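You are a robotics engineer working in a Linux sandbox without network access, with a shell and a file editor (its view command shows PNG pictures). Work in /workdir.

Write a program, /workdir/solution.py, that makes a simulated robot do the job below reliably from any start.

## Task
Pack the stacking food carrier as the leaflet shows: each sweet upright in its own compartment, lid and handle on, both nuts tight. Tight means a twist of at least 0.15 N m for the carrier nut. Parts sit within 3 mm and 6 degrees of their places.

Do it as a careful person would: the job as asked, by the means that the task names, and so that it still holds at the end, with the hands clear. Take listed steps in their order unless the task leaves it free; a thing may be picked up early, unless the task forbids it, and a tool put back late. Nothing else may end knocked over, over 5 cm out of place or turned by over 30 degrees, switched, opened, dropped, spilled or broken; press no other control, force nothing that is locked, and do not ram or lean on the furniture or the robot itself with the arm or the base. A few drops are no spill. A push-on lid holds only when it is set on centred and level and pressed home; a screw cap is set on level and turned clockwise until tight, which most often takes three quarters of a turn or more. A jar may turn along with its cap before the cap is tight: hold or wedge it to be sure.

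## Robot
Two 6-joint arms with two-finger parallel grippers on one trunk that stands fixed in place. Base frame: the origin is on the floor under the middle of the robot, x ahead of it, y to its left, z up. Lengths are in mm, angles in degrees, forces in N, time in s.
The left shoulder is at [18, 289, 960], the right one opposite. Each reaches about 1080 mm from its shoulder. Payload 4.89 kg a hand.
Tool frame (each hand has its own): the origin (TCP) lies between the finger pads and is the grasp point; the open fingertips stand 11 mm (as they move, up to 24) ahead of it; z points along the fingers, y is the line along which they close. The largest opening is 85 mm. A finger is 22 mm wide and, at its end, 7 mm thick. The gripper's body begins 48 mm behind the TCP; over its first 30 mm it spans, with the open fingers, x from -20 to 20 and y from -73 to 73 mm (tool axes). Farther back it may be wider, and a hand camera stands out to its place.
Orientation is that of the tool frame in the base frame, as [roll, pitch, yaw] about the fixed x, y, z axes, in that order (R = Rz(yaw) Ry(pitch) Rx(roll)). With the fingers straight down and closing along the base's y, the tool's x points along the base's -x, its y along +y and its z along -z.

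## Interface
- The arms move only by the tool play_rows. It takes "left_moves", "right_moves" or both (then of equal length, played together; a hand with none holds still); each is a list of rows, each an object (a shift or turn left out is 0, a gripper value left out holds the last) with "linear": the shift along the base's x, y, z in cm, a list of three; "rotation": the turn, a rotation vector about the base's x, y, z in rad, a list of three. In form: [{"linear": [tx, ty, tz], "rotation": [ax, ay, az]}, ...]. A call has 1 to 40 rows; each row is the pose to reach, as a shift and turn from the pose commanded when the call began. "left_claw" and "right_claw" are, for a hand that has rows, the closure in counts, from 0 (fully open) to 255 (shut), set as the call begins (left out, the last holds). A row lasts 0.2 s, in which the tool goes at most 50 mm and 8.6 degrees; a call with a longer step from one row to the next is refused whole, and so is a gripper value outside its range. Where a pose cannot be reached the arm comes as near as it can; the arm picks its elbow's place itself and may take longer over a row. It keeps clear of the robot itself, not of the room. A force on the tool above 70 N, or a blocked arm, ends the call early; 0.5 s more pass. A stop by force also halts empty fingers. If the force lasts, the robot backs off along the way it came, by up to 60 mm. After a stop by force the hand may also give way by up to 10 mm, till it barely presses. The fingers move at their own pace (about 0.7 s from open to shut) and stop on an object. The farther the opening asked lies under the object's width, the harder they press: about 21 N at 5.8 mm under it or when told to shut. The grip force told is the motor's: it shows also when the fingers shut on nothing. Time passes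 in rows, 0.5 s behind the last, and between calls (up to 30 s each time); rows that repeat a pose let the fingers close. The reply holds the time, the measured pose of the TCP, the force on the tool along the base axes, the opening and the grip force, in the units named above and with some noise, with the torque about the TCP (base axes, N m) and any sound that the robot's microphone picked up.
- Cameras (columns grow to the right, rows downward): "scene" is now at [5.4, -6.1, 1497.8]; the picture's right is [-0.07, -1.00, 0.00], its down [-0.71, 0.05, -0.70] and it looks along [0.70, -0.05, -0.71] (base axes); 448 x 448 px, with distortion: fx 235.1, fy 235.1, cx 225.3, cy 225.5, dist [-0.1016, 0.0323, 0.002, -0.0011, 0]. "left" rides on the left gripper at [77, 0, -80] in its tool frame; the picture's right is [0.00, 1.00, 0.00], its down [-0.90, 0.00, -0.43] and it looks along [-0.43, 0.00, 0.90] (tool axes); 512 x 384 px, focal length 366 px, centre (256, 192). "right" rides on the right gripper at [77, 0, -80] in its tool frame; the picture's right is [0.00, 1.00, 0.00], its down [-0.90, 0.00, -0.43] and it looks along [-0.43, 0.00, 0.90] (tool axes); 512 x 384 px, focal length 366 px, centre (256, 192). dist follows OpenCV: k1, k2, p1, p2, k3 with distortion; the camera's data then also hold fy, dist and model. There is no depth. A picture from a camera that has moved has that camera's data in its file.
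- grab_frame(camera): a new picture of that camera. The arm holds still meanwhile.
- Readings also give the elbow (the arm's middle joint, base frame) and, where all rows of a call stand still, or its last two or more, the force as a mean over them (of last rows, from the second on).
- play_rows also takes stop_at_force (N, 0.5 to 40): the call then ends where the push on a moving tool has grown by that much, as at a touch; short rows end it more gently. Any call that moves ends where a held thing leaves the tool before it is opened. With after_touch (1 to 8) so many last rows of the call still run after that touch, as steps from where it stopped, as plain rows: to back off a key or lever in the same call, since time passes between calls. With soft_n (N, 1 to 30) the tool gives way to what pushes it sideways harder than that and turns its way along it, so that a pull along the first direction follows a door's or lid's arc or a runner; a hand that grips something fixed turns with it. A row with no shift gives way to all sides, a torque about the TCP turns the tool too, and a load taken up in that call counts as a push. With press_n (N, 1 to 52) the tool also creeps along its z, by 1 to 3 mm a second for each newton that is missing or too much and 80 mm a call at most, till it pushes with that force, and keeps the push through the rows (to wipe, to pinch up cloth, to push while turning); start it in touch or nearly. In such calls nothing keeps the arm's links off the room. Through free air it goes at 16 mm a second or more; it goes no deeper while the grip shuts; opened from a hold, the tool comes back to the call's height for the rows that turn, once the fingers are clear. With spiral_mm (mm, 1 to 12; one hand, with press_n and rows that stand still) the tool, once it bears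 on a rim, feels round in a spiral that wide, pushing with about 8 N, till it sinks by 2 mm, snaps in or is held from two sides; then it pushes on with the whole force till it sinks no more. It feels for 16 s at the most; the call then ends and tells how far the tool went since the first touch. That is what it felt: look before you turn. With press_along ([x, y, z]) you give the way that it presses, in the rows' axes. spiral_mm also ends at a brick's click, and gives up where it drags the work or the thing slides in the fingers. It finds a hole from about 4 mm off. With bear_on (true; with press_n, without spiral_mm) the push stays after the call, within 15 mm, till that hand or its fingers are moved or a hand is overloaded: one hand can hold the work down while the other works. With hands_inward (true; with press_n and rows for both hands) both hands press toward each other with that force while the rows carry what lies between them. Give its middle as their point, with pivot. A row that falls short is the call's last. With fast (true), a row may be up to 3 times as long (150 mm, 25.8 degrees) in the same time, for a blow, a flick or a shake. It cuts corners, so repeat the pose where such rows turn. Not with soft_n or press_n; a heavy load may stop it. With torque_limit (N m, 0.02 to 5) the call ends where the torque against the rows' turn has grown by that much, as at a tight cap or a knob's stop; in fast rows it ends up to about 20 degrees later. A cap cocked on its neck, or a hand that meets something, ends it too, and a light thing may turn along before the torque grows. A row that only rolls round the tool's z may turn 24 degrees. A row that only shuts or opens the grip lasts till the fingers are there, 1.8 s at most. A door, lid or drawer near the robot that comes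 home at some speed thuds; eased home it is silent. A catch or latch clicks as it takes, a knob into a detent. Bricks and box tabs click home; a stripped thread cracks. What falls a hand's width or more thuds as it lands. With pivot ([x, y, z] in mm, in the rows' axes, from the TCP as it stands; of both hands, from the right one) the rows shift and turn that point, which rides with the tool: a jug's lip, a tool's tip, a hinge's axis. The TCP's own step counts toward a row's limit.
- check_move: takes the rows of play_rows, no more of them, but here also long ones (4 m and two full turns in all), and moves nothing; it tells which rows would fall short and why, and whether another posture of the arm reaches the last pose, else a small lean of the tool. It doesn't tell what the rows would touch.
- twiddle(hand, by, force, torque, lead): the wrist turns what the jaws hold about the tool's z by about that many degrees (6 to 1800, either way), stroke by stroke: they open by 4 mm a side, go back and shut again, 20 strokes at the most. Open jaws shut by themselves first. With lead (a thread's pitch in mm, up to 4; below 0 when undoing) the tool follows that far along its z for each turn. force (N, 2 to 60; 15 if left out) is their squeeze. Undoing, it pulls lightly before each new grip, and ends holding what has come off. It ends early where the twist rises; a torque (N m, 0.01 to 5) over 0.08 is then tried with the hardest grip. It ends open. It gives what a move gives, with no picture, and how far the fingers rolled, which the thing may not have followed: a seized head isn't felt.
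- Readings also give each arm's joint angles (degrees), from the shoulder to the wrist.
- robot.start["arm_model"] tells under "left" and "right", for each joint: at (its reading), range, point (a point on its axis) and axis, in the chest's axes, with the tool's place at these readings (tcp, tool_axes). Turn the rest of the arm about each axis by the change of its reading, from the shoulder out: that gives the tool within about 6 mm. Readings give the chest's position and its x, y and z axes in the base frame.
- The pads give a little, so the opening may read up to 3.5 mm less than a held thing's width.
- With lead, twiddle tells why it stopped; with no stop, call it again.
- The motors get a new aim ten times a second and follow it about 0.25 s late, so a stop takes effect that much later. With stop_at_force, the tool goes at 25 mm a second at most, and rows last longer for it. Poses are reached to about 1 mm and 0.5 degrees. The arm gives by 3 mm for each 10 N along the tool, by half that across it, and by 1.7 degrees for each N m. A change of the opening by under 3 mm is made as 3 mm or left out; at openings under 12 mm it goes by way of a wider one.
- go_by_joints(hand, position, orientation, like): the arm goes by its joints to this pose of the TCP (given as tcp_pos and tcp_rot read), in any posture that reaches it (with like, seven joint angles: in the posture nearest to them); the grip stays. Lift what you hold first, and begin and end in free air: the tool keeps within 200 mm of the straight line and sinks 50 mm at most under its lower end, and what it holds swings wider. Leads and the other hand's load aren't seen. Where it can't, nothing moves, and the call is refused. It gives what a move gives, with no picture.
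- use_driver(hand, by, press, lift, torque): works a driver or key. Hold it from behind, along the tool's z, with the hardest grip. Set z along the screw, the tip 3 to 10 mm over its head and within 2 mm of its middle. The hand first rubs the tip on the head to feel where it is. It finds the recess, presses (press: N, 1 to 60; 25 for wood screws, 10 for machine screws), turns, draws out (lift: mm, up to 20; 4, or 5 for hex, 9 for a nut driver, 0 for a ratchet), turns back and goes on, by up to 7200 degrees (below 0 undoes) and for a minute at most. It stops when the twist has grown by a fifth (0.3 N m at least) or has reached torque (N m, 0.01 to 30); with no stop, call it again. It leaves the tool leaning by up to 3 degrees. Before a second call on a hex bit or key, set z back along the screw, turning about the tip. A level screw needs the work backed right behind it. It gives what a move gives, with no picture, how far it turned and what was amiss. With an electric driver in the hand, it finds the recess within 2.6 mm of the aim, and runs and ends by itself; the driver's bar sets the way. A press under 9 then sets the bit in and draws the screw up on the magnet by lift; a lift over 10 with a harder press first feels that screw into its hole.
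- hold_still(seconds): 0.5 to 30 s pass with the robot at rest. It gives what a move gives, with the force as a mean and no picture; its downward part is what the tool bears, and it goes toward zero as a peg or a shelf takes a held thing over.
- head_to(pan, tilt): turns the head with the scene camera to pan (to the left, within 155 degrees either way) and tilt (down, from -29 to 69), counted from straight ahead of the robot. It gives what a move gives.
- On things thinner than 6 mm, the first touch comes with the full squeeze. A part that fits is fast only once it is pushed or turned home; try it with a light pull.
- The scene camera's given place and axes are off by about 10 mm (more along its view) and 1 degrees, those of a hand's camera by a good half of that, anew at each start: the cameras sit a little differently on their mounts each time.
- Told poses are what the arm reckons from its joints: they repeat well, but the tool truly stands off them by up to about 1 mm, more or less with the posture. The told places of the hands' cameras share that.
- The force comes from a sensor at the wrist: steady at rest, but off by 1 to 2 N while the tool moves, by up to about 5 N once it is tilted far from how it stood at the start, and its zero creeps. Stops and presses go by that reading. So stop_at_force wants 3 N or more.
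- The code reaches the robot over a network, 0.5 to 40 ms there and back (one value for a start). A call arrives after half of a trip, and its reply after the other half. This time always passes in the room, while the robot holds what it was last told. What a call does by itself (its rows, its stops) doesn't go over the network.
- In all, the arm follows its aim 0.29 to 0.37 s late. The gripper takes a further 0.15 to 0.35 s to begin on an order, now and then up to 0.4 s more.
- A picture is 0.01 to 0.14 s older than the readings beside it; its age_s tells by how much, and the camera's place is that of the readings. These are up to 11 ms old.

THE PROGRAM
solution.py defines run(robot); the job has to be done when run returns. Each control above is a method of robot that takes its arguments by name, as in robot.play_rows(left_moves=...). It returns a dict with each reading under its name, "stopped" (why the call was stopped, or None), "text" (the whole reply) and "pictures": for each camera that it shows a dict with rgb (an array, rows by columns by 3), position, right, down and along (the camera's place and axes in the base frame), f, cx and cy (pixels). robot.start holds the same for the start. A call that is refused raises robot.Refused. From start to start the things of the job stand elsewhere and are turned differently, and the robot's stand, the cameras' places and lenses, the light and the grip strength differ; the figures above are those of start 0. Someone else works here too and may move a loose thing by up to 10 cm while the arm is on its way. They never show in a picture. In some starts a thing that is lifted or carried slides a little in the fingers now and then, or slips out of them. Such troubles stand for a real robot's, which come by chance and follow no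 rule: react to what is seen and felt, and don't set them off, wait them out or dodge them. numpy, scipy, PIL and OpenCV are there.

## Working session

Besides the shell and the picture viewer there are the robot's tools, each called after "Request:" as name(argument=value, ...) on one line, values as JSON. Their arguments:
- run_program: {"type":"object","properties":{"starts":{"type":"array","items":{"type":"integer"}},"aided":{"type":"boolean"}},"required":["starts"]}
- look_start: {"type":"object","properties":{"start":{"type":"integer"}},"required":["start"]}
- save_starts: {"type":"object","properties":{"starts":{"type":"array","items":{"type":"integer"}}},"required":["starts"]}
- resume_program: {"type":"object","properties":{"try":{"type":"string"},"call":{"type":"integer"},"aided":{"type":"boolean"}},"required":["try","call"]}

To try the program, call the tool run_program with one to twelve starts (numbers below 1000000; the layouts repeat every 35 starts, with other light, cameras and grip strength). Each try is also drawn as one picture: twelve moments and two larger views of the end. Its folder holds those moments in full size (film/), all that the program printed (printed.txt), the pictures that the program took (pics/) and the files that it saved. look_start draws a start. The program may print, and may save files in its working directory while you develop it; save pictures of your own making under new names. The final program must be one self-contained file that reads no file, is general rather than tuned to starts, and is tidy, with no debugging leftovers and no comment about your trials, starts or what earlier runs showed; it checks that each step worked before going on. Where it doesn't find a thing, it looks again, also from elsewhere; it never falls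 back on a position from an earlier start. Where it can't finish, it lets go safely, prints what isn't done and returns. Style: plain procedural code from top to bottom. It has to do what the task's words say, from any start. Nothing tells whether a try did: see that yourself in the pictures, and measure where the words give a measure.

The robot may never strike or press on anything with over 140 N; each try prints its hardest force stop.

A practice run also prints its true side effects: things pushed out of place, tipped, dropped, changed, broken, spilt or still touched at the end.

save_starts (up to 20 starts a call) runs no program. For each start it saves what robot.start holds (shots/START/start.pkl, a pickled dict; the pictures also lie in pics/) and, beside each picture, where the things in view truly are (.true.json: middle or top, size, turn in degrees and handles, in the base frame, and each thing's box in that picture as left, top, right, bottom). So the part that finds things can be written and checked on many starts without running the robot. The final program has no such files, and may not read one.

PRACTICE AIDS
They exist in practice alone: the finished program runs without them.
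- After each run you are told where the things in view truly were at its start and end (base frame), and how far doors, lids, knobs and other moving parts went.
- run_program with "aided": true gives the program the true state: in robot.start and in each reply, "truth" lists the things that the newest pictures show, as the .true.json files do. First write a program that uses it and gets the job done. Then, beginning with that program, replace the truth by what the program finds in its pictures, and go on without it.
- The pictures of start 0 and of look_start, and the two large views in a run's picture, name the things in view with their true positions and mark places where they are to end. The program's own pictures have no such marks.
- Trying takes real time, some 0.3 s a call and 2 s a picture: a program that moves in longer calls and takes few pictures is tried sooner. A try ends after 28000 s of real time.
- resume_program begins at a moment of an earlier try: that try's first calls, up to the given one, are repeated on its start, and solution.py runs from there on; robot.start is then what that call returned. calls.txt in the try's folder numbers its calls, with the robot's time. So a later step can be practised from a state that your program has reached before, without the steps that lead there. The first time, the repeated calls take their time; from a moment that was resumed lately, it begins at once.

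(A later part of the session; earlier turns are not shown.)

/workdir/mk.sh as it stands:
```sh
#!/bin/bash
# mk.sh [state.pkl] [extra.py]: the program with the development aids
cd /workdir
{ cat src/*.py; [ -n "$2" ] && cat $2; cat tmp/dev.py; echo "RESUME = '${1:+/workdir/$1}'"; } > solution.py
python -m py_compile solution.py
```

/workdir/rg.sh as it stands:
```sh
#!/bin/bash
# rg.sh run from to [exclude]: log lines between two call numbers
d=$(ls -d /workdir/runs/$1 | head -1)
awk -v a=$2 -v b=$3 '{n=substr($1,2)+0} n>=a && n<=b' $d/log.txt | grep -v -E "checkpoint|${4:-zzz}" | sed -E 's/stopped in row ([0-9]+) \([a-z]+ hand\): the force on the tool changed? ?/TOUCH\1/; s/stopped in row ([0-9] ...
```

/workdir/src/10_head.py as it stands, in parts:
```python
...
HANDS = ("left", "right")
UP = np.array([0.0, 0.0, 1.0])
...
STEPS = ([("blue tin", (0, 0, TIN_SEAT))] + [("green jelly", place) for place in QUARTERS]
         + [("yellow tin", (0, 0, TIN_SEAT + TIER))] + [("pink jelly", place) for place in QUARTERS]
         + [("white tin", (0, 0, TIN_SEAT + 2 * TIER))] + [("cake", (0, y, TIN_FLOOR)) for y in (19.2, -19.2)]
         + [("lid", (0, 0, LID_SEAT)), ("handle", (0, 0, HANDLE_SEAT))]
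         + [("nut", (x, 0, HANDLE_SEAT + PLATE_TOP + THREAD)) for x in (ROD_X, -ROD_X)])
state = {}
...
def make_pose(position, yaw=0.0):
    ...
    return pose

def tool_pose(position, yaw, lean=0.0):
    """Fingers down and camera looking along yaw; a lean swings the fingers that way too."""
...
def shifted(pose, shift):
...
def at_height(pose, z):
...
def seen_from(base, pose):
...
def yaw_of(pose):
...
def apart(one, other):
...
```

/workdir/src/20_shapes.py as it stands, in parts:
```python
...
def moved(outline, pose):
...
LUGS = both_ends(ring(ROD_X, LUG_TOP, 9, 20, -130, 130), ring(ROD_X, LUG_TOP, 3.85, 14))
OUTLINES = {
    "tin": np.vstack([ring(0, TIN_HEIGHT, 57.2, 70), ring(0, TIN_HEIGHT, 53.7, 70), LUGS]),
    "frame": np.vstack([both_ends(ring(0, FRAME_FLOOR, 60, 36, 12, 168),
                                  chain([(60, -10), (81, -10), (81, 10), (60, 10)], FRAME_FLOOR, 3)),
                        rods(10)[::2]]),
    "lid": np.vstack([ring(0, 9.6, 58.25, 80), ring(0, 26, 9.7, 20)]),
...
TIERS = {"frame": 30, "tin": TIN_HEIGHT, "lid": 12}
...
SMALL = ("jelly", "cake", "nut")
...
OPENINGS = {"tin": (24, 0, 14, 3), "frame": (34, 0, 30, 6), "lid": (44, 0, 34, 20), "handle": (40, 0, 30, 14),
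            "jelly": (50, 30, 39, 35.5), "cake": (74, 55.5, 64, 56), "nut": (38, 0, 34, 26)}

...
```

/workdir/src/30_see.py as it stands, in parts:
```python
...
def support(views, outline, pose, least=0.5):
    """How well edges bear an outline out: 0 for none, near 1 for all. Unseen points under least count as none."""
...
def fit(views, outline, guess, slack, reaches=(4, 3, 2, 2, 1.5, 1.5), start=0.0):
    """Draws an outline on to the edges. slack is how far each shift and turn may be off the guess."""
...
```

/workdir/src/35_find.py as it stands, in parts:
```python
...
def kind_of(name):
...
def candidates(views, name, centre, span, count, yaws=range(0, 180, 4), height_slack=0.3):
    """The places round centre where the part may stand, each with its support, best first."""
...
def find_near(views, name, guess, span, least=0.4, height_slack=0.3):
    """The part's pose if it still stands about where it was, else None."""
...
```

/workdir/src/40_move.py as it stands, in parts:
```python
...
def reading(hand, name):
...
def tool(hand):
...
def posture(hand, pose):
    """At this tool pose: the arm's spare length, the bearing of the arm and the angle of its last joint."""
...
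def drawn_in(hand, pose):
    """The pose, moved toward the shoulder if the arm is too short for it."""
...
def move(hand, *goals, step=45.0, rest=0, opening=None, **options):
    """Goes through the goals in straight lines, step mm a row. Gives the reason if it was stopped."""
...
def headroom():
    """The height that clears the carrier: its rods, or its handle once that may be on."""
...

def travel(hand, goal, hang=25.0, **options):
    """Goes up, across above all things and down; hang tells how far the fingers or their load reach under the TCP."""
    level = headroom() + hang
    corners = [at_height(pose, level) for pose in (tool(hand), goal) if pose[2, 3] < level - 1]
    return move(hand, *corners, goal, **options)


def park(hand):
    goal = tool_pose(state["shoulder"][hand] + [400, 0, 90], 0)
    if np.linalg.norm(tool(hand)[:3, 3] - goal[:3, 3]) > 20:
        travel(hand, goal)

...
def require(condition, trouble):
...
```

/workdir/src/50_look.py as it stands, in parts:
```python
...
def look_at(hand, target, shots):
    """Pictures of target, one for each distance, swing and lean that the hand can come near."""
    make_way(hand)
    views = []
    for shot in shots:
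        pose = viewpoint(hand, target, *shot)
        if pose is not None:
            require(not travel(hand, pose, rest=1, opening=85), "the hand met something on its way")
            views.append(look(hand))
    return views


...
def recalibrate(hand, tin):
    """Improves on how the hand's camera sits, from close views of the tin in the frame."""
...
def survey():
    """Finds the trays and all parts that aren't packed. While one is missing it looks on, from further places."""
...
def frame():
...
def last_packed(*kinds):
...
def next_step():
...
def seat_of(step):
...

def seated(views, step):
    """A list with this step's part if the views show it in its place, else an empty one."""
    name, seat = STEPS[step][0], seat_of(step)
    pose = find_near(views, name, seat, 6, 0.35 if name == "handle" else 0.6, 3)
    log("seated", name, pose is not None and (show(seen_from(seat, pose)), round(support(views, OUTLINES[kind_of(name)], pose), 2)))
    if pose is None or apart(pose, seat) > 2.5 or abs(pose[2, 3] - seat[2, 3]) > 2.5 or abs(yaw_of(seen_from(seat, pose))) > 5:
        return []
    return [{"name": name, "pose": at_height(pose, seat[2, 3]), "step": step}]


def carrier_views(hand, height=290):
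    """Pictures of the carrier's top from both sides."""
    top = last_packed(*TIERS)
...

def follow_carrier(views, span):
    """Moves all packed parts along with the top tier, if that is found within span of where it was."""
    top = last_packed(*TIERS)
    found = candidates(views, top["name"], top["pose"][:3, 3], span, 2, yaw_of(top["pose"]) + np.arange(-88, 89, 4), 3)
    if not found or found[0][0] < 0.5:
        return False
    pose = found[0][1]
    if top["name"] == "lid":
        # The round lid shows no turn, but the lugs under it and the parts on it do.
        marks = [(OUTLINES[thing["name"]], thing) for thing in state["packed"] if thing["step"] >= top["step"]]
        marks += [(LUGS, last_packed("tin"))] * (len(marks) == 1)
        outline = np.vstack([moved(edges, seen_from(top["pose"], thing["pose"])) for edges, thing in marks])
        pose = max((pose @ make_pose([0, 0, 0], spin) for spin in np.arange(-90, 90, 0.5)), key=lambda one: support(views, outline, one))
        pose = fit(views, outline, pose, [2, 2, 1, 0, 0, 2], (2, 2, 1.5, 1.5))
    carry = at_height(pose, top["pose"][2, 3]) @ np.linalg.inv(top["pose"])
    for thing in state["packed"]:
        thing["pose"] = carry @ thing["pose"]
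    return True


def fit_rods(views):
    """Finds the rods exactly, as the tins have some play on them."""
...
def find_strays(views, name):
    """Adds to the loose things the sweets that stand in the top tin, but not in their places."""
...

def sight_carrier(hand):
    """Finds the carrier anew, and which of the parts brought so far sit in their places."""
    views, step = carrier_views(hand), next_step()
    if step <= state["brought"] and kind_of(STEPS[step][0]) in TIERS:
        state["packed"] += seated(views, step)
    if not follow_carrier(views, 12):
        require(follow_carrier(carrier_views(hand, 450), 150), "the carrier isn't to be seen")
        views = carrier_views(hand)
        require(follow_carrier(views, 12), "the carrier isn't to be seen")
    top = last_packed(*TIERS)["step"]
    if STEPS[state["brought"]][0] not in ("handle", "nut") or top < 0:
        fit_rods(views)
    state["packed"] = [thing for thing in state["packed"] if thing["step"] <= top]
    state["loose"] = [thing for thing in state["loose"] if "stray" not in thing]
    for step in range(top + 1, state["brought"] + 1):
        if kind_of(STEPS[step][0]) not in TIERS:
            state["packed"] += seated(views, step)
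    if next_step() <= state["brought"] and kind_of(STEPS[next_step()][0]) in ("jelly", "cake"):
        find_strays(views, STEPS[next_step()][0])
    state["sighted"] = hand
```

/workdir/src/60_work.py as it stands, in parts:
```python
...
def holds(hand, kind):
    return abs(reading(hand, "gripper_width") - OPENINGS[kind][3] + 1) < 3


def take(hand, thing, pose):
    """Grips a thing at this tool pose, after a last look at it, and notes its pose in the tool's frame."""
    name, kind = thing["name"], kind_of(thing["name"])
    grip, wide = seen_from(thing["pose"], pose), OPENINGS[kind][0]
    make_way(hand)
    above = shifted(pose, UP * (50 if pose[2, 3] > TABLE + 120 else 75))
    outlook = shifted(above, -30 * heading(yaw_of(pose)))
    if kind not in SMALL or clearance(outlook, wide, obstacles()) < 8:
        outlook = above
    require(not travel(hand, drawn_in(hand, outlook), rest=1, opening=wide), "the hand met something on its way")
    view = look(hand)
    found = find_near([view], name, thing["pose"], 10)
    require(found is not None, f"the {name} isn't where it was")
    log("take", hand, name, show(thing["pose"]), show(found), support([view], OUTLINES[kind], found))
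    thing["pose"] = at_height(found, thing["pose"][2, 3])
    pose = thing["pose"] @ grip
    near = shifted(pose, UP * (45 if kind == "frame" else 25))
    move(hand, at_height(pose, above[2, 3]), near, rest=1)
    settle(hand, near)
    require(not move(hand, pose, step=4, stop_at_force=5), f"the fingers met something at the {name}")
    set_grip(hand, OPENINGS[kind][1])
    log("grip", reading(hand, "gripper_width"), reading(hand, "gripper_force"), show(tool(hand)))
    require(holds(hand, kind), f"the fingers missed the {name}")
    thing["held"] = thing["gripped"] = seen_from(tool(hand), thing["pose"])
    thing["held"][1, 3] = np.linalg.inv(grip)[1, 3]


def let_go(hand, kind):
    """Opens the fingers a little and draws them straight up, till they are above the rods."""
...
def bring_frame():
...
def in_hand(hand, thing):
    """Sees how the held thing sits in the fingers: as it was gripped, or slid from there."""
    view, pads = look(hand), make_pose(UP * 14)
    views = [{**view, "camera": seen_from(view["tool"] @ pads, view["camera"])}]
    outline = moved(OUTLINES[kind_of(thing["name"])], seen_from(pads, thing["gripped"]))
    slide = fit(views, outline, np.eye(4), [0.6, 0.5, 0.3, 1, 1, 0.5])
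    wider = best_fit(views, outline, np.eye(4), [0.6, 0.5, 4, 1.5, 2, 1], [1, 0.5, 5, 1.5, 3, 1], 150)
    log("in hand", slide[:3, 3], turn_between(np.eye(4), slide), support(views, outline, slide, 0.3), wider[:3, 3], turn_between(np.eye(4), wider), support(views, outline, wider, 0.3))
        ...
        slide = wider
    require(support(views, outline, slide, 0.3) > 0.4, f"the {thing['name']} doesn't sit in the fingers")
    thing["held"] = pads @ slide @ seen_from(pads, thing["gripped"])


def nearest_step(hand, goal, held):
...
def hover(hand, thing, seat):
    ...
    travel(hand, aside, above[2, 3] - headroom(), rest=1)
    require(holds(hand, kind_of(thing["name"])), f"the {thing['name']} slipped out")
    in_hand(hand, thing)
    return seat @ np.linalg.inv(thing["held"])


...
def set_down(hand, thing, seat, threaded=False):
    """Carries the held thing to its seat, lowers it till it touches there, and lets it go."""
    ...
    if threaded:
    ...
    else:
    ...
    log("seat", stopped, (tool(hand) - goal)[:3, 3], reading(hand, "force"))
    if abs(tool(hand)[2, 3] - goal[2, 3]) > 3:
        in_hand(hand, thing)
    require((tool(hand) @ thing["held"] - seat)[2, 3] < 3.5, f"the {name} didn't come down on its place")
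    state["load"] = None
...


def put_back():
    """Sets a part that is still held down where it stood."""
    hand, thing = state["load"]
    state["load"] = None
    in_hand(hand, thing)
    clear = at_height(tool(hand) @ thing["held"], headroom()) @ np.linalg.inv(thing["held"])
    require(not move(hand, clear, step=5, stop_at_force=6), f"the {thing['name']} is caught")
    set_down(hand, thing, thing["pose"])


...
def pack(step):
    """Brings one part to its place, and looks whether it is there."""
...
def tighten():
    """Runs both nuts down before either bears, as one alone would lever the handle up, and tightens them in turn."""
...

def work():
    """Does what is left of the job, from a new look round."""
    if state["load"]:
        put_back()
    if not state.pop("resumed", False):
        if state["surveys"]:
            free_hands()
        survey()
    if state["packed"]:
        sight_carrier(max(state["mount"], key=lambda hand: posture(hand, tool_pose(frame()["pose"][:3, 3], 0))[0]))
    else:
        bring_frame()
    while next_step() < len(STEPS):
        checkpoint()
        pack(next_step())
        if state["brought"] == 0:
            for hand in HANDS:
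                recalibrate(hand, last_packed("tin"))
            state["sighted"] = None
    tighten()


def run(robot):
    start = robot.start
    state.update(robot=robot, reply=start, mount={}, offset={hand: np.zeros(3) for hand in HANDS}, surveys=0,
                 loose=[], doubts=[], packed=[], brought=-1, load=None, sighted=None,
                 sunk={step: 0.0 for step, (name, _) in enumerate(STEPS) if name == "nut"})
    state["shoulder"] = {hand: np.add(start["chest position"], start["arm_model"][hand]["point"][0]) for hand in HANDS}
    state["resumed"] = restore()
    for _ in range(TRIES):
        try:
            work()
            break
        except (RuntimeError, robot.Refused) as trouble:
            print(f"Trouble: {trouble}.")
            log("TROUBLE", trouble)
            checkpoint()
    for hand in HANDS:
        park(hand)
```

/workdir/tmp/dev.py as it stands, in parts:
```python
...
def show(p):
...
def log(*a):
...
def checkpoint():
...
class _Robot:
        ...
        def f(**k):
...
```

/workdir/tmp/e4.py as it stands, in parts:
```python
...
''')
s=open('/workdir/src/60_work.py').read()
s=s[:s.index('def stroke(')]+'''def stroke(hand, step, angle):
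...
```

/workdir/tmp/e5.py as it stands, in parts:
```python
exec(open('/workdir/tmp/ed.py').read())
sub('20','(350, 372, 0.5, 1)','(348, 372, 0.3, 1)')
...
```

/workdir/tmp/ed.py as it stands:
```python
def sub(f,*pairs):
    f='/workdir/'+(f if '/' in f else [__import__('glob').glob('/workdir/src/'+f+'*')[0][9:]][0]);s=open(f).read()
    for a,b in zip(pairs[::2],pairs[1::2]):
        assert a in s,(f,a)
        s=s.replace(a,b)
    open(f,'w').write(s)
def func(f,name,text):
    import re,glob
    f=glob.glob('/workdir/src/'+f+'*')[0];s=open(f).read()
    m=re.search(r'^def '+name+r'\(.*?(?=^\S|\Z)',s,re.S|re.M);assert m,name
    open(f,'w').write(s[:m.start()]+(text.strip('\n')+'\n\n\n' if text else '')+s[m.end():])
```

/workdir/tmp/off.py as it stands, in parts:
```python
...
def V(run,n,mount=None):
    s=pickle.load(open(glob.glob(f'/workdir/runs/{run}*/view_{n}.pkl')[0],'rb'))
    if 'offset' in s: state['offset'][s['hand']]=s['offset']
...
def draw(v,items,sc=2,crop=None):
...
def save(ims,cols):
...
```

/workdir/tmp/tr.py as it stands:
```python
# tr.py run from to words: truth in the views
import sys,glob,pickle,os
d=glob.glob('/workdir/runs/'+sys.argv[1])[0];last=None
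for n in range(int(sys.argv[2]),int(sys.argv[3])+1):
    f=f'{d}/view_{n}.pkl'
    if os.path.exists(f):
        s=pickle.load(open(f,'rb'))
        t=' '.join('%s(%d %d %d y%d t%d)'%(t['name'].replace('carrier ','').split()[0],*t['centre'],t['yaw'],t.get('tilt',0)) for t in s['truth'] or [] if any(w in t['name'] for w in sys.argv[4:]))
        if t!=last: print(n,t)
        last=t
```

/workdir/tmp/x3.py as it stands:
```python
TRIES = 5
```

```bash
cd /workdir && for d in runs/023_*; do echo == $d; grep -E "seated (handle|lid)" $d/log.txt | head -5 | cut -c1-150; done
```

```text
== runs/023_start10
[366 842] seated lid ('(-0.5 -0.2 0.1 y0.0 t0.0)', np.float64(0.97))
[388 892] seated handle False
[439 992] seated handle ('(-0.0 0.7 -0.1 y-7.2 t0.0)', np.float64(0.63))
[489 1090] seated handle False
[539 1188] seated handle False
== runs/023_start11
[338 769] seated lid ('(0.7 0.6 0.5 y0.0 t0.0)', np.float64(0.95))
[373 839] seated handle False
[378 854] seated handle False
[396 887] seated handle False
[447 985] seated handle ('(-0.2 -0.4 0.0 y-0.1 t0.0)', np.float64(0.62))
== runs/023_start12
[367 847] seated lid ('(0.2 -0.3 0.1 y-0.0 t0.0)', np.float64(0.97))
[390 894] seated handle False
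[441 993] seated handle ('(1.0 -1.0 0.8 y3.3 t0.0)', np.float64(0.55))
[446 1008] seated handle ('(0.9 -1.0 1.0 y3.4 t0.0)', np.float64(0.65))
[529 1142] seated handle ('(0.9 -1.0 0.7 y3.4 t0.0)', np.float64(0.64))
== runs/023_start13
[330 744] seated lid ('(-0.3 -0.0 0.3 y-0.0 t0.0)', np.float64(0.95))
[353 797] seated handle False
[404 895] seated handle ('(-0.4 -0.2 0.7 y-7.7 t0.0)', np.float64(0.63))
[454 991] seated handle False
[504 1089] seated handle False
== runs/023_start14
[357 816] seated lid ('(-0.6 0.3 0.1 y-0.0 t0.0)', np.float64(0.96))
[379 862] seated handle False
[431 965] seated handle ('(-0.9 0.6 0.2 y-1.7 t0.0)', np.float64(0.69))
[484 1068] seated handle ('(-0.6 0.5 0.3 y-1.8 t0.0)', np.float64(0.74))
[503 1103] seated handle ('(-0.6 0.4 1.2 y-1.9 t0.0)', np.float64(0.61))
== runs/023_start15
[355 819] seated lid ('(-0.4 -0.2 0.0 y0.0 t0.0)', np.float64(0.96))
[394 885] seated handle False
[445 984] seated handle ('(-0.3 0.7 0.5 y3.1 t0.0)', np.float64(0.66))
[450 999] seated handle ('(-0.0 0.6 0.7 y3.0 t0.0)', np.float64(0.74))
[534 1135] seated handle ('(0.4 0.8 0.5 y3.2 t0.0)', np.float64(0.73))
== runs/023_start16
[388 898] seated lid ('(0.3 -0.3 0.2 y0.0 t0.0)', np.float64(0.96))
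[411 951] seated handle False
[462 1050] seated handle False
[512 1149] seated handle False
[562 1246] seated handle False
== runs/023_start6
[327 769] seated lid ('(-0.4 1.1 0.4 y0.0 t0.0)', np.float64(0.97))
[350 816] seated handle False
[402 919] seated handle ('(-0.0 0.5 -0.0 y6.6 t0.0)', np.float64(0.66))
[424 961] seated handle False
[478 1068] seated handle False
== runs/023_start8
[342 760] seated lid ('(-0.9 0.5 0.2 y-0.0 t0.0)', np.float64(0.96))
[365 811] seated handle False
[416 910] seated handle False
[466 1011] seated handle False
[516 1106] seated handle False
== runs/023_start9
[333 761] seated lid ('(-0.1 -0.3 -0.1 y-0.0 t0.0)', np.float64(0.96))
[357 809] seated handle False
[408 908] seated handle False
[458 1007] seated handle False
[508 1104] seated handle False
```

```bash
cd /workdir && cat > tmp/h1.py <<'E'
exec(open('/workdir/tmp/off.py').read())
ims=[]
for st,n in ((6,350),(8,365),(10,388)):
    run=f'023_start{st}/'
    prev=max(k for k in [int(f.split('_')[-1][:-4]) for f in glob.glob(f'runs/{run}state_*.pkl')] if k<n)
    state.update(pickle.load(open(f'runs/{run}state_{prev}.pkl','rb')))
    vs=[V(run,k) for k in (n-2,n)]
    seat=seat_of(14)
    c=candidates(vs,'handle',seat[:3,3],8,2,yaw_of(seat)+np.arange(-88,89,2),3)
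    print(st,show(seat),[(round(s,2),show(p)) for s,p in c])
    for v in vs: ims.append(draw(v,[(OUTLINES['handle'],c[0][1])],2,None)[100:600])
save(ims,2)
E
OMP_NUM_THREADS=1 python tmp/h1.py
```

```text
Traceback (most recent call last):
  File "/workdir/tmp/h1.py", line 7, in <module>
    vs=[V(run,k) for k in (n-2,n)]
        ~^^^^^^^
  File "<string>", line 6, in V
IndexError: list index out of range
```

View /workdir/tmp/a.png

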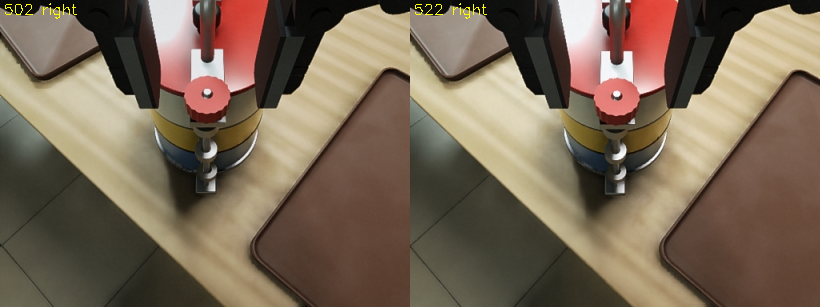

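```bash
cd /workdir && cat >> tmp/off.py <<'E'
def nums(run,what): return sorted(int(f.split('_')[-1][:-4]) for f in glob.glob(f'/workdir/runs/{run}{what}_*.pkl'))
def before(run,n):
    state.update(pickle.load(open(f"/workdir/runs/{run}state_{max(k for k in nums(run,'state') if k<n)}.pkl",'rb')))
def lastviews(run,n,c=2): return [V(run,k) for k in [k for k in nums(run,'view') if k<=n][-c:]]
E
sed -i "s#glob.glob(f'/workdir/runs/{run}\*/view_{n}.pkl')#glob.glob(f'/workdir/runs/{run}view_{n}.pkl' if run.endswith('/') else f'/workdir/runs/{run}*/view_{n}.pkl')#" tmp/off.py
cat > tmp/h1.py <<'E'
exec(open('/workdir/tmp/off.py').read())
ims=[]
for st,n in ((6,350),(8,365),(10,388)):
    run=f'023_start{st}/'
    before(run,n)
    vs=lastviews(run,n)
    seat=seat_of(14)
    c=candidates(vs,'handle',seat[:3,3],8,2,yaw_of(seat)+np.arange(-88,89,2),3)
    print(st,show(seat),[(round(s,2),show(p)) for s,p in c])
    for v in vs: ims.append(draw(v,[(OUTLINES['handle'],c[0][1])],2,None)[:,150:850])
save(ims,3)
E
OMP_NUM_THREADS=1 python tmp/h1.py
```

```text
6 (762.6 -17.2 865.0 y91.6 t0.0) [(np.float64(0.74), '(762.6 -17.6 865.4 y91.3 t0.0)'), (np.float64(0.4), '(762.7 -25.0 865.5 y91.2 t0.0)')]
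8 (770.2 15.7 865.0 y164.1 t0.0) [(np.float64(0.72), '(769.5 16.7 865.8 y163.6 t0.0)'), (np.float64(0.45), '(764.4 18.3 865.8 y163.6 t0.0)')]
10 (705.2 108.2 865.0 y171.3 t0.0) [(np.float64(0.74), '(706.4 108.1 864.7 y171.6 t0.0)'), (np.float64(0.45), '(702.4 108.8 864.6 y171.6 t0.0)')]
```

View /workdir/tmp/a.png

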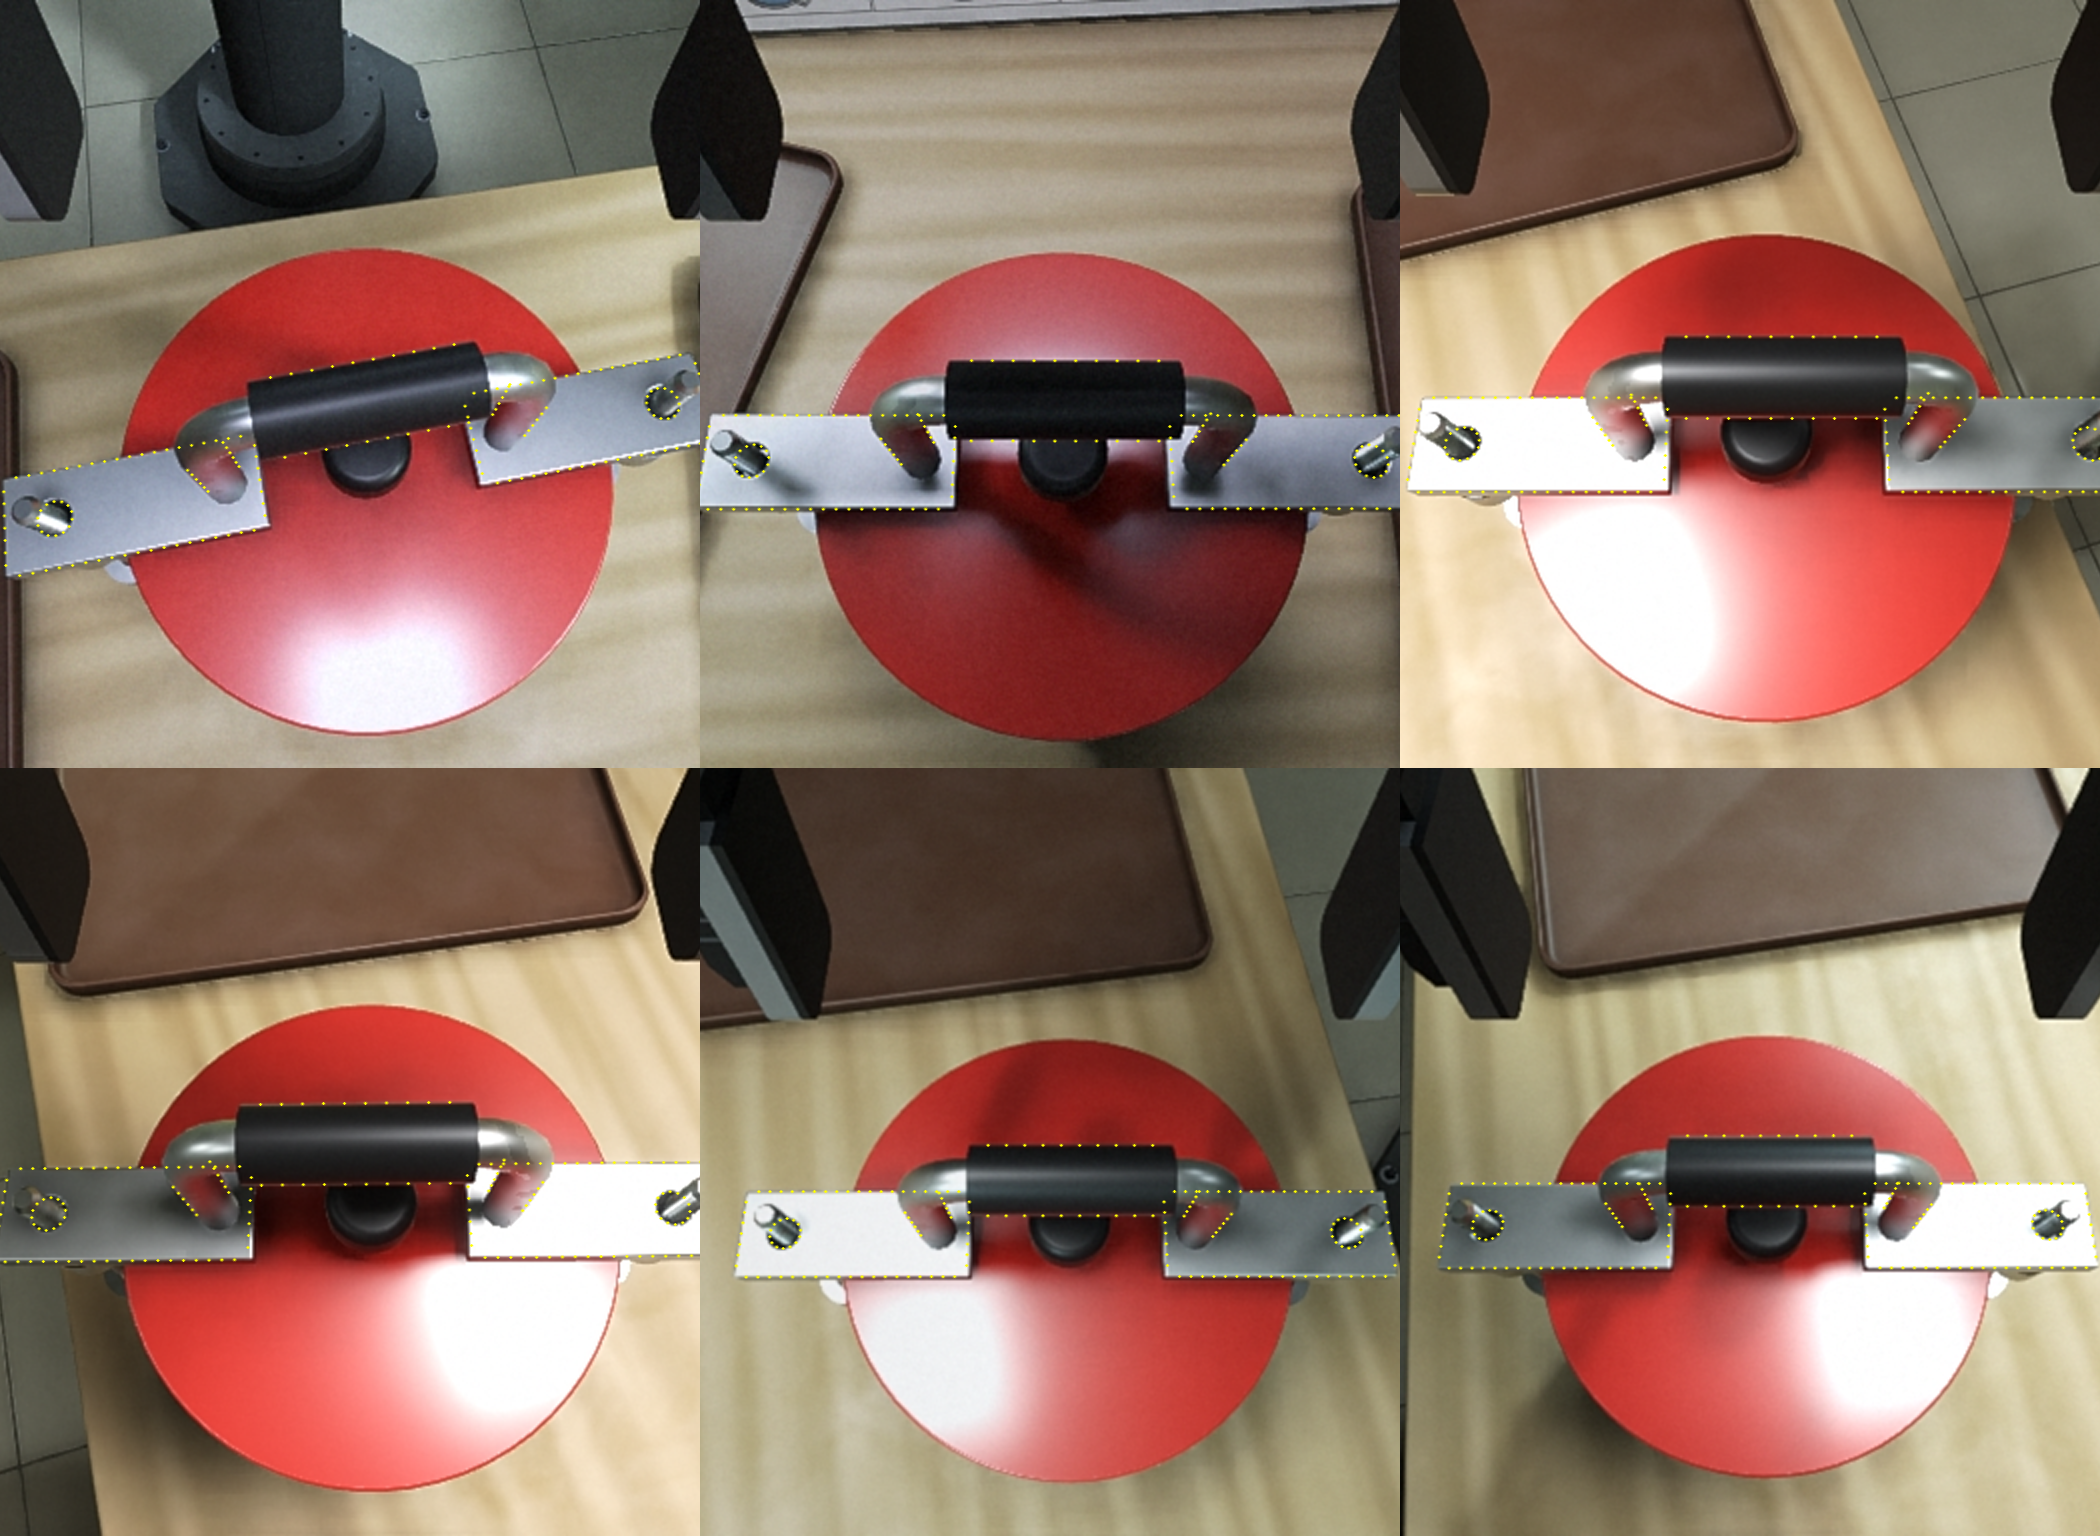

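```bash
cd /workdir && grep -n -B2 -A3 "STOP.*held" runs/023_start{6,9,12,13,8}/log.txt | sed -E 's#runs/023_##; s/log.txt//' | cut -c1-200 | head -70
```

```text
start6/-152-[290 684] plan cake right 6.41 (853.3 -299.8 751.0 y-63.8 t10.0) (776.9 -17.1 847.2 y0.9 t10.0)
start6/-153-[292 693] take right cake (855.7 -304.8 724.0 y26.2 t0.0) (855.3 -306.2 723.9 y26.3 t0.0) 0.89
start6/:154:[295 697] STOP stopped in row 1 (right hand): the held thing left the tool;
start6/-155-[295 699] grip 56.1 1.4 (851.8 -301.1 750.9 y-64.1 t9.9)
start6/-156-[297 703] in hand [-0.01  0.    0.02] [-0.33  0.38  0.14] 0.87 [-0.02  0.    0.03] [-0.23  0.37  0.26] 0.88
start6/-157-[299 709] down None [ 0.8 -0.2  6.6] [-0.4  0.   0.1]
--
start9/-145-[276 645] carrier white tin (716.1 63.6 816.4 y59.4 t0.0) frame (715.9 64.4 720.0 y59.5 t0.0) 0.80 0.85
start9/-146-[278 652] take right cake (782.8 -109.3 724.0 y89.4 t0.0) (782.4 -109.1 724.0 y89.7 t0.0) 0.94
start9/:147:[282 657] STOP stopped in row 1 (right hand): the held thing left the tool;
start9/-148-[282 659] grip 55.9 1.7 (784.7 -109.4 750.7 y-0.3 t0.2)
start9/-149-[284 662] in hand [ 0.26 -0.    0.08] [ 0.21  0.05 -0.13] 0.89 [ 0.01 -0.    0.3 ] [ 0.05 -0.12 -0.34] 0.89
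start9/-150-[287 668] down None [0.32 0.38 6.12] [-0.5  0.2 -0.6]
--
start12/-154-[293 686] plan cake right 3.64 (832.6 -253.0 751.0 y0.1 t10.0) (751.3 23.8 847.2 y-34.1 t10.0)
start12/-155-[295 693] take right cake (838.1 -253.0 724.0 y90.1 t0.0) (838.3 -252.6 723.9 y90.0 t0.0) 0.94
start12/:156:[298 697] STOP stopped in row 1 (right hand): the held thing left the tool;
start12/-157-[298 699] grip 58.0 0.1 (832.7 -252.6 750.2 y0.2 t9.9)
start12/-158-[298 699] TROUBLE the fingers missed the cake
start12/-159-[298 699] checkpoint 13
--
start13/-143-[274 631] carrier white tin (709.7 40.4 816.4 y127.7 t0.0) frame (710.2 40.2 720.0 y128.0 t0.0) 0.83 0.80
start13/-144-[276 636] take right cake (788.5 -161.3 724.0 y90.2 t0.0) (788.9 -161.3 724.0 y89.9 t0.0) 0.90
start13/:145:[280 641] STOP stopped in row 1 (right hand): the held thing left the tool;
start13/-146-[280 643] grip 57.2 0.7 (791.7 -161.0 749.9 y0.0 t0.2)
start13/-147-[282 646] in hand [ 0.19  0.   -0.02] [ 0.82 -0.69 -0.23] 0.26 [-0.02 -0.    2.4 ] [-0.08  0.76  0.13] 0.84
start13/-148-[284 652] down None [ 0.21 -0.2   6.4 ] [-0.2  1.  -0.4]
--
start8/-157-[303 686] take right cake (891.4 -303.0 724.0 y88.4 t0.0) (889.5 -303.2 724.0 y89.7 t0.0) 0.93
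start8/-158-[307 692] grip 53.9 2.2 (883.7 -303.4 751.7 y-0.1 t9.8)
start8/:159:[308 692] STOP stopped in row 12 (right hand): the held thing left the tool
start8/-160-[309 695] in hand [-0.46 -0.   -0.11] [-0.53  0.24  0.14] 0.47 [0.02 0.   3.62] [-0.5   1.29 -0.12] 0.90
start8/-161-[311 700] down None [ 0.17 -0.26  6.7 ] [1.  0.3 0. ]
start8/-162-[312 703] seat None [ 0.37 -0.26  0.1 ] [ 1.  -0.3  2.3]
```

```bash
cd /workdir && for d in runs/02[23]_*; do echo -n "$(basename $d): "; grep -hE "\] grip (5|6)[0-9]\." $d/log.txt | awk '{printf "%s/%s  ",$4,$5}'; echo -n " | jelly "; grep -hE "\] grip 3[0-9]\." $d/log.txt | head -3| awk '{printf "%s/%s  ",$4,$5}'; echo -n " | tin ";  grep -hE "\] grip [0-9]\." $d/log.txt | head -2| awk '{printf "%s/%s  ",$4,$5}'; echo; done; sed -n 293,300p runs/023_start12/calls.txt | cut -c1-400
```

```text
022_start1: 54.4/1.4  55.4/1.3   | jelly 35.3/19.5  35.3/19.0  34.9/19.7   | tin 6.1/39.0  4.0/36.5  
022_start2: 54.7/0.0   | jelly 35.3/17.0  35.3/16.6  35.3/16.9   | tin 5.9/28.5  4.0/26.4  
022_start3: 53.4/2.6  53.4/2.7   | jelly 35.1/17.9  35.1/16.6  35.1/16.8   | tin 5.9/26.3  3.5/23.6  
022_start4: 55.5/1.6  56.0/0.9   | jelly 35.2/10.9  35.2/11.1  35.2/11.0   | tin 6.0/27.1  4.0/24.5  
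022_start5:  | jelly 35.3/14.8  35.3/14.8  35.3/15.2   | tin 6.1/37.1  4.0/34.7  
022_start7: 55.5/1.4  55.5/1.9   | jelly 35.2/13.6  35.2/14.1  35.2/14.1   | tin 3.6/31.1  4.0/31.5  
023_start10: 55.6/1.1  53.5/2.4   | jelly 34.6/12.5  35.3/14.2  35.3/14.7   | tin 5.9/21.0  3.8/18.9  
023_start11: 55.7/1.3  53.7/2.1   | jelly 35.2/21.1  35.2/21.0  34.8/21.1   | tin 5.9/43.3  4.0/40.1  
023_start12: 55.5/2.1  58.0/0.1  54.8/2.1   | jelly 35.2/16.5  34.8/16.8  35.2/16.7   | tin 6.0/33.6  4.0/31.0  
023_start13: 57.2/0.7  55.2/1.6   | jelly 35.2/17.5  35.2/17.1  34.8/17.6   | tin 4.0/27.2  4.0/27.7  
023_start14: 55.6/1.8  54.9/1.8   | jelly 34.8/16.6  34.8/17.0  34.8/16.5   | tin 6.0/28.6  3.9/25.3  
023_start15: 53.6/2.3  53.9/2.1   | jelly 34.8/16.6  35.1/16.7  35.1/16.9   | tin 4.1/38.7  3.5/38.9  
023_start16: 56.1/1.1  55.5/1.4   | jelly 35.3/8.3  35.3/8.6  30.4/0.2   | tin 4.0/18.7  4.0/18.4  
023_start6: 55.5/1.4  56.1/1.4   | jelly 35.3/13.4  35.3/13.5  35.3/13.1   | tin 3.7/20.4  3.7/20.3  
023_start8: 55.7/1.0  53.9/2.2   | jelly 35.1/17.3  35.1/14.9  35.1/17.8   | tin 6.1/35.0  3.5/32.2  
023_start9: 55.9/1.7  55.1/1.6   | jelly 34.8/16.7  35.1/16.4  35.1/17.1   | tin 6.0/29.0  3.9/26.0  
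293 686.4 s grab_frame
294 692.8 s play_rows
295 692.8 s grab_frame
296 694.8 s play_rows
297 696.9 s play_rows
298 698.8 s play_rows
299 700.4 s play_rows
300 701.3 s play_rows
```

```bash
cd /workdir && cat > tmp/e.py <<'E'
exec(open('/workdir/tmp/ed.py').read())
sub('20','"cake": (74, 55.5, 64, 56)','"cake": (74, 53.5, 64, 54.5)')
import re
s=open('/workdir/src/20_shapes.py').read()
s=re.sub(r'HULLS = \{.*?\]\}\n','',s,flags=re.S);open('/workdir/src/20_shapes.py','w').write(s)
func('40','set_grip','''
def slipped(stopped):
    """Whether a call ended because the grip was lost; with a soft thing that may be for a moment only."""
    return "left the tool" in (stopped or "")


def set_grip(hand, opening):
    if slipped(move(hand, tool(hand), opening=opening)):
        move(hand, tool(hand), opening=opening)
''')
func('40','travel','''
def travel(hand, goal, hang=25.0, **options):
    """Goes up, across above all things and down; hang tells how far the fingers or their load reach under the TCP."""
    level = headroom() + hang
    for _ in range(4):
        corners = [at_height(pose, level) for pose in (tool(hand), goal) if pose[2, 3] < level - 1]
        stopped = move(hand, *corners, goal, **options)
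        if not slipped(stopped):
            break
    require(not stopped, "the hand met something on its way")
''')
sub('50','require(not travel(hand, pose, rest=1, opening=85), "the hand met something on its way")','travel(hand, pose, rest=1, opening=85)')
sub('60','require(not travel(hand, drawn_in(hand, outlook), rest=1, opening=wide), "the hand met something on its way")','travel(hand, drawn_in(hand, outlook), rest=1, opening=wide)',
'''    return abs(reading(hand, "gripper_width") - OPENINGS[kind][3] + 1) < 3''','''    return abs(reading(hand, "gripper_width") - OPENINGS[kind][3] + 1) < 3 and reading(hand, "gripper_force") > 0.5''')
func('50','seated','''
def seated(views, step):
    """A list with this step's part if the views show it in its place, else an empty one."""
    name, seat = STEPS[step][0], seat_of(step)
    # A tin that sits this low is on the rods, though it may have drawn the frame aside.
    leeway = 8 if kind_of(name) == "tin" else 2.5
    pose = find_near(views, name, seat, leeway + 4, 0.5 if name == "handle" else 0.6, 3)
    log("seated", name, pose is not None and (show(seen_from(seat, pose)), round(support(views, OUTLINES[kind_of(name)], pose), 2)))
    if pose is None or apart(pose, seat) > leeway or abs(pose[2, 3] - seat[2, 3]) > 2.5 or abs(yaw_of(seen_from(seat, pose))) > 5:
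        return []
    return [{"name": name, "pose": at_height(pose, seat[2, 3]), "step": step}]
''')
func('50','follow_carrier','''
def lid_turn(views, lid, pose):
    """The round lid's pose, turned as the parts on it show, or else the lugs under it."""
    parts = [moved(OUTLINES[thing["name"]], thing["pose"]) for thing in state["packed"] if thing["step"] > lid["step"]]
    marks = [moved(LUGS, last_packed("tin")["pose"]), moved(OUTLINES["handle"], seat_of(lid["step"] + 1))]
    marks = [moved(mark, np.linalg.inv(lid["pose"])) for mark in ([np.vstack(parts)] if parts else marks)]
    turned = [pose @ make_pose([0, 0, 0], spin) for spin in np.arange(-90, 90, 0.5)]
    mark, pose = max(((mark, one) for mark in marks for one in turned), key=lambda option: support(views, *option))
    return fit(views, np.vstack([OUTLINES["lid"], mark]), pose, [2, 2, 1, 0, 0, 2], (2, 2, 1.5, 1.5))


def follow_carrier(views, span):
    """Moves all packed parts along with the top tier, if that is found within span of where it was."""
    top = last_packed(*TIERS)
    found = candidates(views, top["name"], top["pose"][:3, 3], span, 2, yaw_of(top["pose"]) + np.arange(-88, 89, 4), 3)
    if not found or found[0][0] < 0.5:
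        return False
    pose = lid_turn(views, top, found[0][1]) if top["name"] == "lid" else found[0][1]
    carry = at_height(pose, top["pose"][2, 3]) @ np.linalg.inv(top["pose"])
    for thing in state["packed"]:
        thing["pose"] = carry @ thing["pose"]
    return True
''')
func('50','sight_carrier','''
def note_large_part(views):
    """Counts the tin, lid or handle that was brought last as packed, if it sits in its place."""
    step = next_step()
    if step <= state["brought"] and kind_of(STEPS[step][0]) not in SMALL:
        state["packed"] += seated(views, step)


def sight_carrier(hand):
    """Finds the carrier anew, and which of the parts brought so far sit in their places."""
    views = carrier_views(hand)
    note_large_part(views)
    if not follow_carrier(views, 12):
        require(follow_carrier(carrier_views(hand, 450), 150), "the carrier isn't to be seen")
        views = carrier_views(hand)
        require(follow_carrier(views, 12), "the carrier isn't to be seen")
    note_large_part(views)
    if last_packed("handle", *TIERS)["name"] != "handle":
        fit_rods(views)
    top = last_packed("handle", *TIERS)["step"]
    state["packed"] = [thing for thing in state["packed"] if thing["step"] <= top]
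    state["loose"] = [thing for thing in state["loose"] if "stray" not in thing]
    for step in range(top + 1, state["brought"] + 1):
        if kind_of(STEPS[step][0]) in SMALL:
            state["packed"] += seated(views, step)
    if next_step() <= state["brought"] and kind_of(STEPS[next_step()][0]) in ("jelly", "cake"):
        find_strays(views, STEPS[next_step()][0])
    state["sighted"] = hand
''')
E
python tmp/e.py; tail -5 src/50_look.py; grep -n "OPENINGS = " -A2 src/20*; ./rg.sh 023_start11 339 400 "seated|carrier|survey" | head -40; python tmp/tr.py 023_start11 339 400 handle
```

```text
    if next_step() <= state["brought"] and kind_of(STEPS[next_step()][0]) in ("jelly", "cake"):
        find_strays(views, STEPS[next_step()][0])
    state["sighted"] = hand


89:OPENINGS = {"tin": (24, 0, 14, 3), "frame": (34, 0, 30, 6), "lid": (44, 0, 34, 20), "handle": (40, 0, 30, 14),
90-            "jelly": (50, 30, 39, 35.5), "cake": (74, 53.5, 64, 54.5), "nut": (38, 0, 34, 26)}
91-
[345 788] take right handle (914.9 -211.4 724 y90) (915.1 -210.5 724.2 y90) 0.79
[348 793] grip 13.6 43.8 (915.2 -219.1 783.6 y90.1 t0.1)
[349 793] STOP stopped in row 5 (right hand): the held thing left the tool;
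[349 795] TROUBLE the handle slipped out
[350 795] in hand [-0.14 -0.19 -0.02] [0.59 -0.13 -0.04] 0.19 [-0.02 0.32 -2.13] [-1.18 0.07 0.38] 0.30
[350 795] TROUBLE the handle doesn't sit in the fingers
[373 839] plan handle right 0.41 (915.9 -235.7 784 y88.8) (792.3 5 925 y95.9)
[380 858] take right handle (916.1 -226.7 724 y88.8) (915.9 -226.3 724.2 y88.8) 0.78
[383 864] grip 13.6 43.9 (915.8 -235.1 783.9 y88.9 t0.6)
[385 867] in hand [0.19 -0.05 -0.07] [-0.05 -0.55 0.02] 0.57 [0.19 -0.01 -2.18] [-0.12 -0.45 -0.17] 0.62
[387 870] over [0. 0. 0.] [0.29 -0.04 -0.23] [-0.05 0.04 -0.01]
[388 872] entry None [0.63 0.01 13.47] [0.2 -1.5 0.1]
[389 873] down None [0. 0. 7.27] [-0.3 -1. -0.6]
[390 876] seat TOUCH12[0. 0.1 -0.33] [0. -2.1 1. ]
[396 887] TROUBLE the handle or a part beside it isn't in its place
341 handle(916 -211 751 y-90 t0)
350 handle(917 -227 751 y-91 t0)
385 handle(788 43 923 y-85 t1)
394 handle(792 14 891 y-84 t0)
```

```bash
cd /workdir && cat > tmp/e.py <<'E'
exec(open('/workdir/tmp/ed.py').read())
sub('60','''    """Sees how the held thing sits in the fingers: as it was gripped, or slid from there."""''','''    """Whether the thing is seen in the fingers. Notes how it sits there: as it was gripped, or slid from there."""''',
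'''    require(support(views, outline, slide, 0.3) > 0.4, f"the {thing['name']} doesn't sit in the fingers")
    thing["held"] = pads @ slide @ seen_from(pads, thing["gripped"])
''','''    thing["held"] = pads @ slide @ seen_from(pads, thing["gripped"])
    return support(views, outline, slide, 0.3) > 0.4
''',
'''    require(holds(hand, kind_of(thing["name"])), f"the {thing['name']} slipped out")
    in_hand(hand, thing)
''','''    require(holds(hand, kind_of(thing["name"])) and in_hand(hand, thing), f"the {thing['name']} slipped")
''',
'''    if abs(tool(hand)[2, 3] - goal[2, 3]) > 3:
        in_hand(hand, thing)
''','''    require(abs(tool(hand)[2, 3] - goal[2, 3]) < 3 or in_hand(hand, thing), f"the {name} slipped")
''')
func('60','put_back','''
def put_back():
    """Sets a part that is still held down where it stood."""
    (hand, thing), state["load"] = state["load"], None
    if holds(hand, kind_of(thing["name"])):
        clear = at_height(tool(hand) @ thing["held"], headroom()) @ np.linalg.inv(thing["held"])
        require(not move(hand, clear, step=5, stop_at_force=6), f"the {thing['name']} is caught")
        set_down(hand, thing, thing["pose"])
''')
func('60','work','''
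def work():
    """Does what is left of the job, from a new look round."""
    if not state.pop("resumed", False):  #DEV
        survey()
    if state["packed"]:
        sight_carrier(max(state["mount"], key=lambda hand: posture(hand, tool_pose(frame()["pose"][:3, 3], 0))[0]))
    else:
        bring_frame()
    while next_step() < len(STEPS):
        checkpoint()
        pack(next_step())
        if state["brought"] == 0:
            for hand in HANDS:
                recalibrate(hand, last_packed("tin"))
            state["sighted"] = None
    tighten()


def attempt(action, *arguments):
    try:
        action(*arguments)
    except (RuntimeError, state["robot"].Refused) as trouble:
        print(f"Trouble: {trouble}.")
        log("TROUBLE", trouble)
        return False
    return True
''')
s=open('/workdir/src/60_work.py').read()
i=s.index('    for _ in range(TRIES):')
s=s[:i]+'''    for _ in range(TRIES):
        if attempt(work):
            print("The carrier is packed and both nuts are tight.")
            break
        if state["load"]:
            attempt(put_back)
        attempt(free_hands)
        checkpoint()
    else:
        print("Not done: " + ", ".join([name for name, _ in STEPS[next_step():]] + ["tightening the nuts."]))
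    for hand in HANDS:
        attempt(park, hand)
'''
open('/workdir/src/60_work.py','w').write(s)
E
python tmp/e.py; echo "TRIES = 4" > tmp/x3.py; ./mk.sh "" tmp/x3.py && cat > tmp/h2.py <<'E'
exec(open('/workdir/tmp/off.py').read())
log=lambda *a:None
for st,n in ((6,350),(8,365),(10,388),(12,390),(13,353),(14,379),(15,394),(16,411),(9,357)):
    run=f'023_start{st}/'
    for mode in (0,1):
        before(run,n); state['brought']=14
        f0=frame()['pose'].copy()
        if mode:
            for t in state['packed']: t['pose']=f0@make_pose([5,4,0],33)@seen_from(f0,t['pose'])
        vs=lastviews(run,n)
        carrier_views=lambda *a:vs
        sight_carrier('x')
        print(st,next_step(),show(seen_from(f0,frame()['pose'])),end=' ')
    print()
E
OMP_NUM_THREADS=1 python tmp/h2.py
```

```text
6 15 (-0.3 -0.2 0.0 y0.0 t0.0) 6 15 (-0.4 -0.1 0.0 y-0.4 t0.0) 
8 15 (-0.5 -0.4 -0.0 y0.0 t0.0) 8 15 (-0.4 -0.5 0.0 y-0.6 t0.0) 
10 15 (-0.1 0.2 -0.0 y0.1 t0.0) 10 15 (-0.4 0.3 -0.0 y0.5 t0.0) 
12 15 (-0.0 0.3 -0.0 y0.0 t0.0) 12 15 (0.1 0.2 -0.0 y-0.3 t0.0) 
13 15 (-0.3 0.1 -0.0 y-0.0 t0.0) 13 15 (-0.5 0.1 -0.0 y0.0 t0.0) 
14 15 (0.3 0.8 -0.0 y-0.1 t0.0) 14 15 (0.4 0.9 -0.0 y-0.8 t0.0) 
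15 15 (0.2 -0.1 -0.0 y-0.0 t0.0) 15 15 (0.3 0.0 0.0 y-0.5 t0.0) 
16 15 (0.2 0.0 -0.0 y-0.1 t0.0) 16 15 (0.4 0.0 -0.0 y-0.6 t0.0) 
9 15 (-0.1 -0.5 -0.0 y0.1 t0.0) 9 15 (-0.1 -0.6 -0.0 y-0.0 t0.0) 
```

```bash
cd /workdir && grep -hE "\] grip -?[0-4]\." runs/02[0-3]*/log.txt | awk '{print $4}' | sort -n | uniq -c | tr '\n' ';'; cat > tmp/e.py <<'E'
exec(open('/workdir/tmp/ed.py').read())
func('60','holds','''
def empty(hand):
    return reading(hand, "gripper_force") < 0.5 or reading(hand, "gripper_width") < 1.2


def holds(hand, kind):
    return not empty(hand) and abs(reading(hand, "gripper_width") - OPENINGS[kind][3] + 1) < 3
''')
func('60','put_back','''
def put_back():
    """Lowers a part that is still held to where it stood, till it touches, and lets it go."""
    (hand, thing), state["load"] = state["load"], None
    if not empty(hand):
        hang = (thing["taken at"] - thing["pose"])[2, 3] + 8
        clear = at_height(tool(hand), headroom() + hang)
        require(not move(hand, clear, step=5, stop_at_force=6), f"the {thing['name']} is caught")
        travel(hand, shifted(thing["taken at"], UP * 60), hang)
        move(hand, thing["taken at"], step=2, stop_at_force=3)
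        let_go(hand, kind_of(thing["name"]))
''')
sub('60','''    thing["held"] = thing["gripped"] = seen_from(tool(hand), thing["pose"])
''','''    thing["taken at"] = tool(hand)
    thing["held"] = thing["gripped"] = seen_from(tool(hand), thing["pose"])
''')
E
python tmp/e.py; ./mk.sh "" tmp/x3.py
```

```text
      1 0.0;      8 3.5;      3 3.6;      3 3.7;      2 3.8;      8 3.9;     21 4.0;      2 4.1;
```

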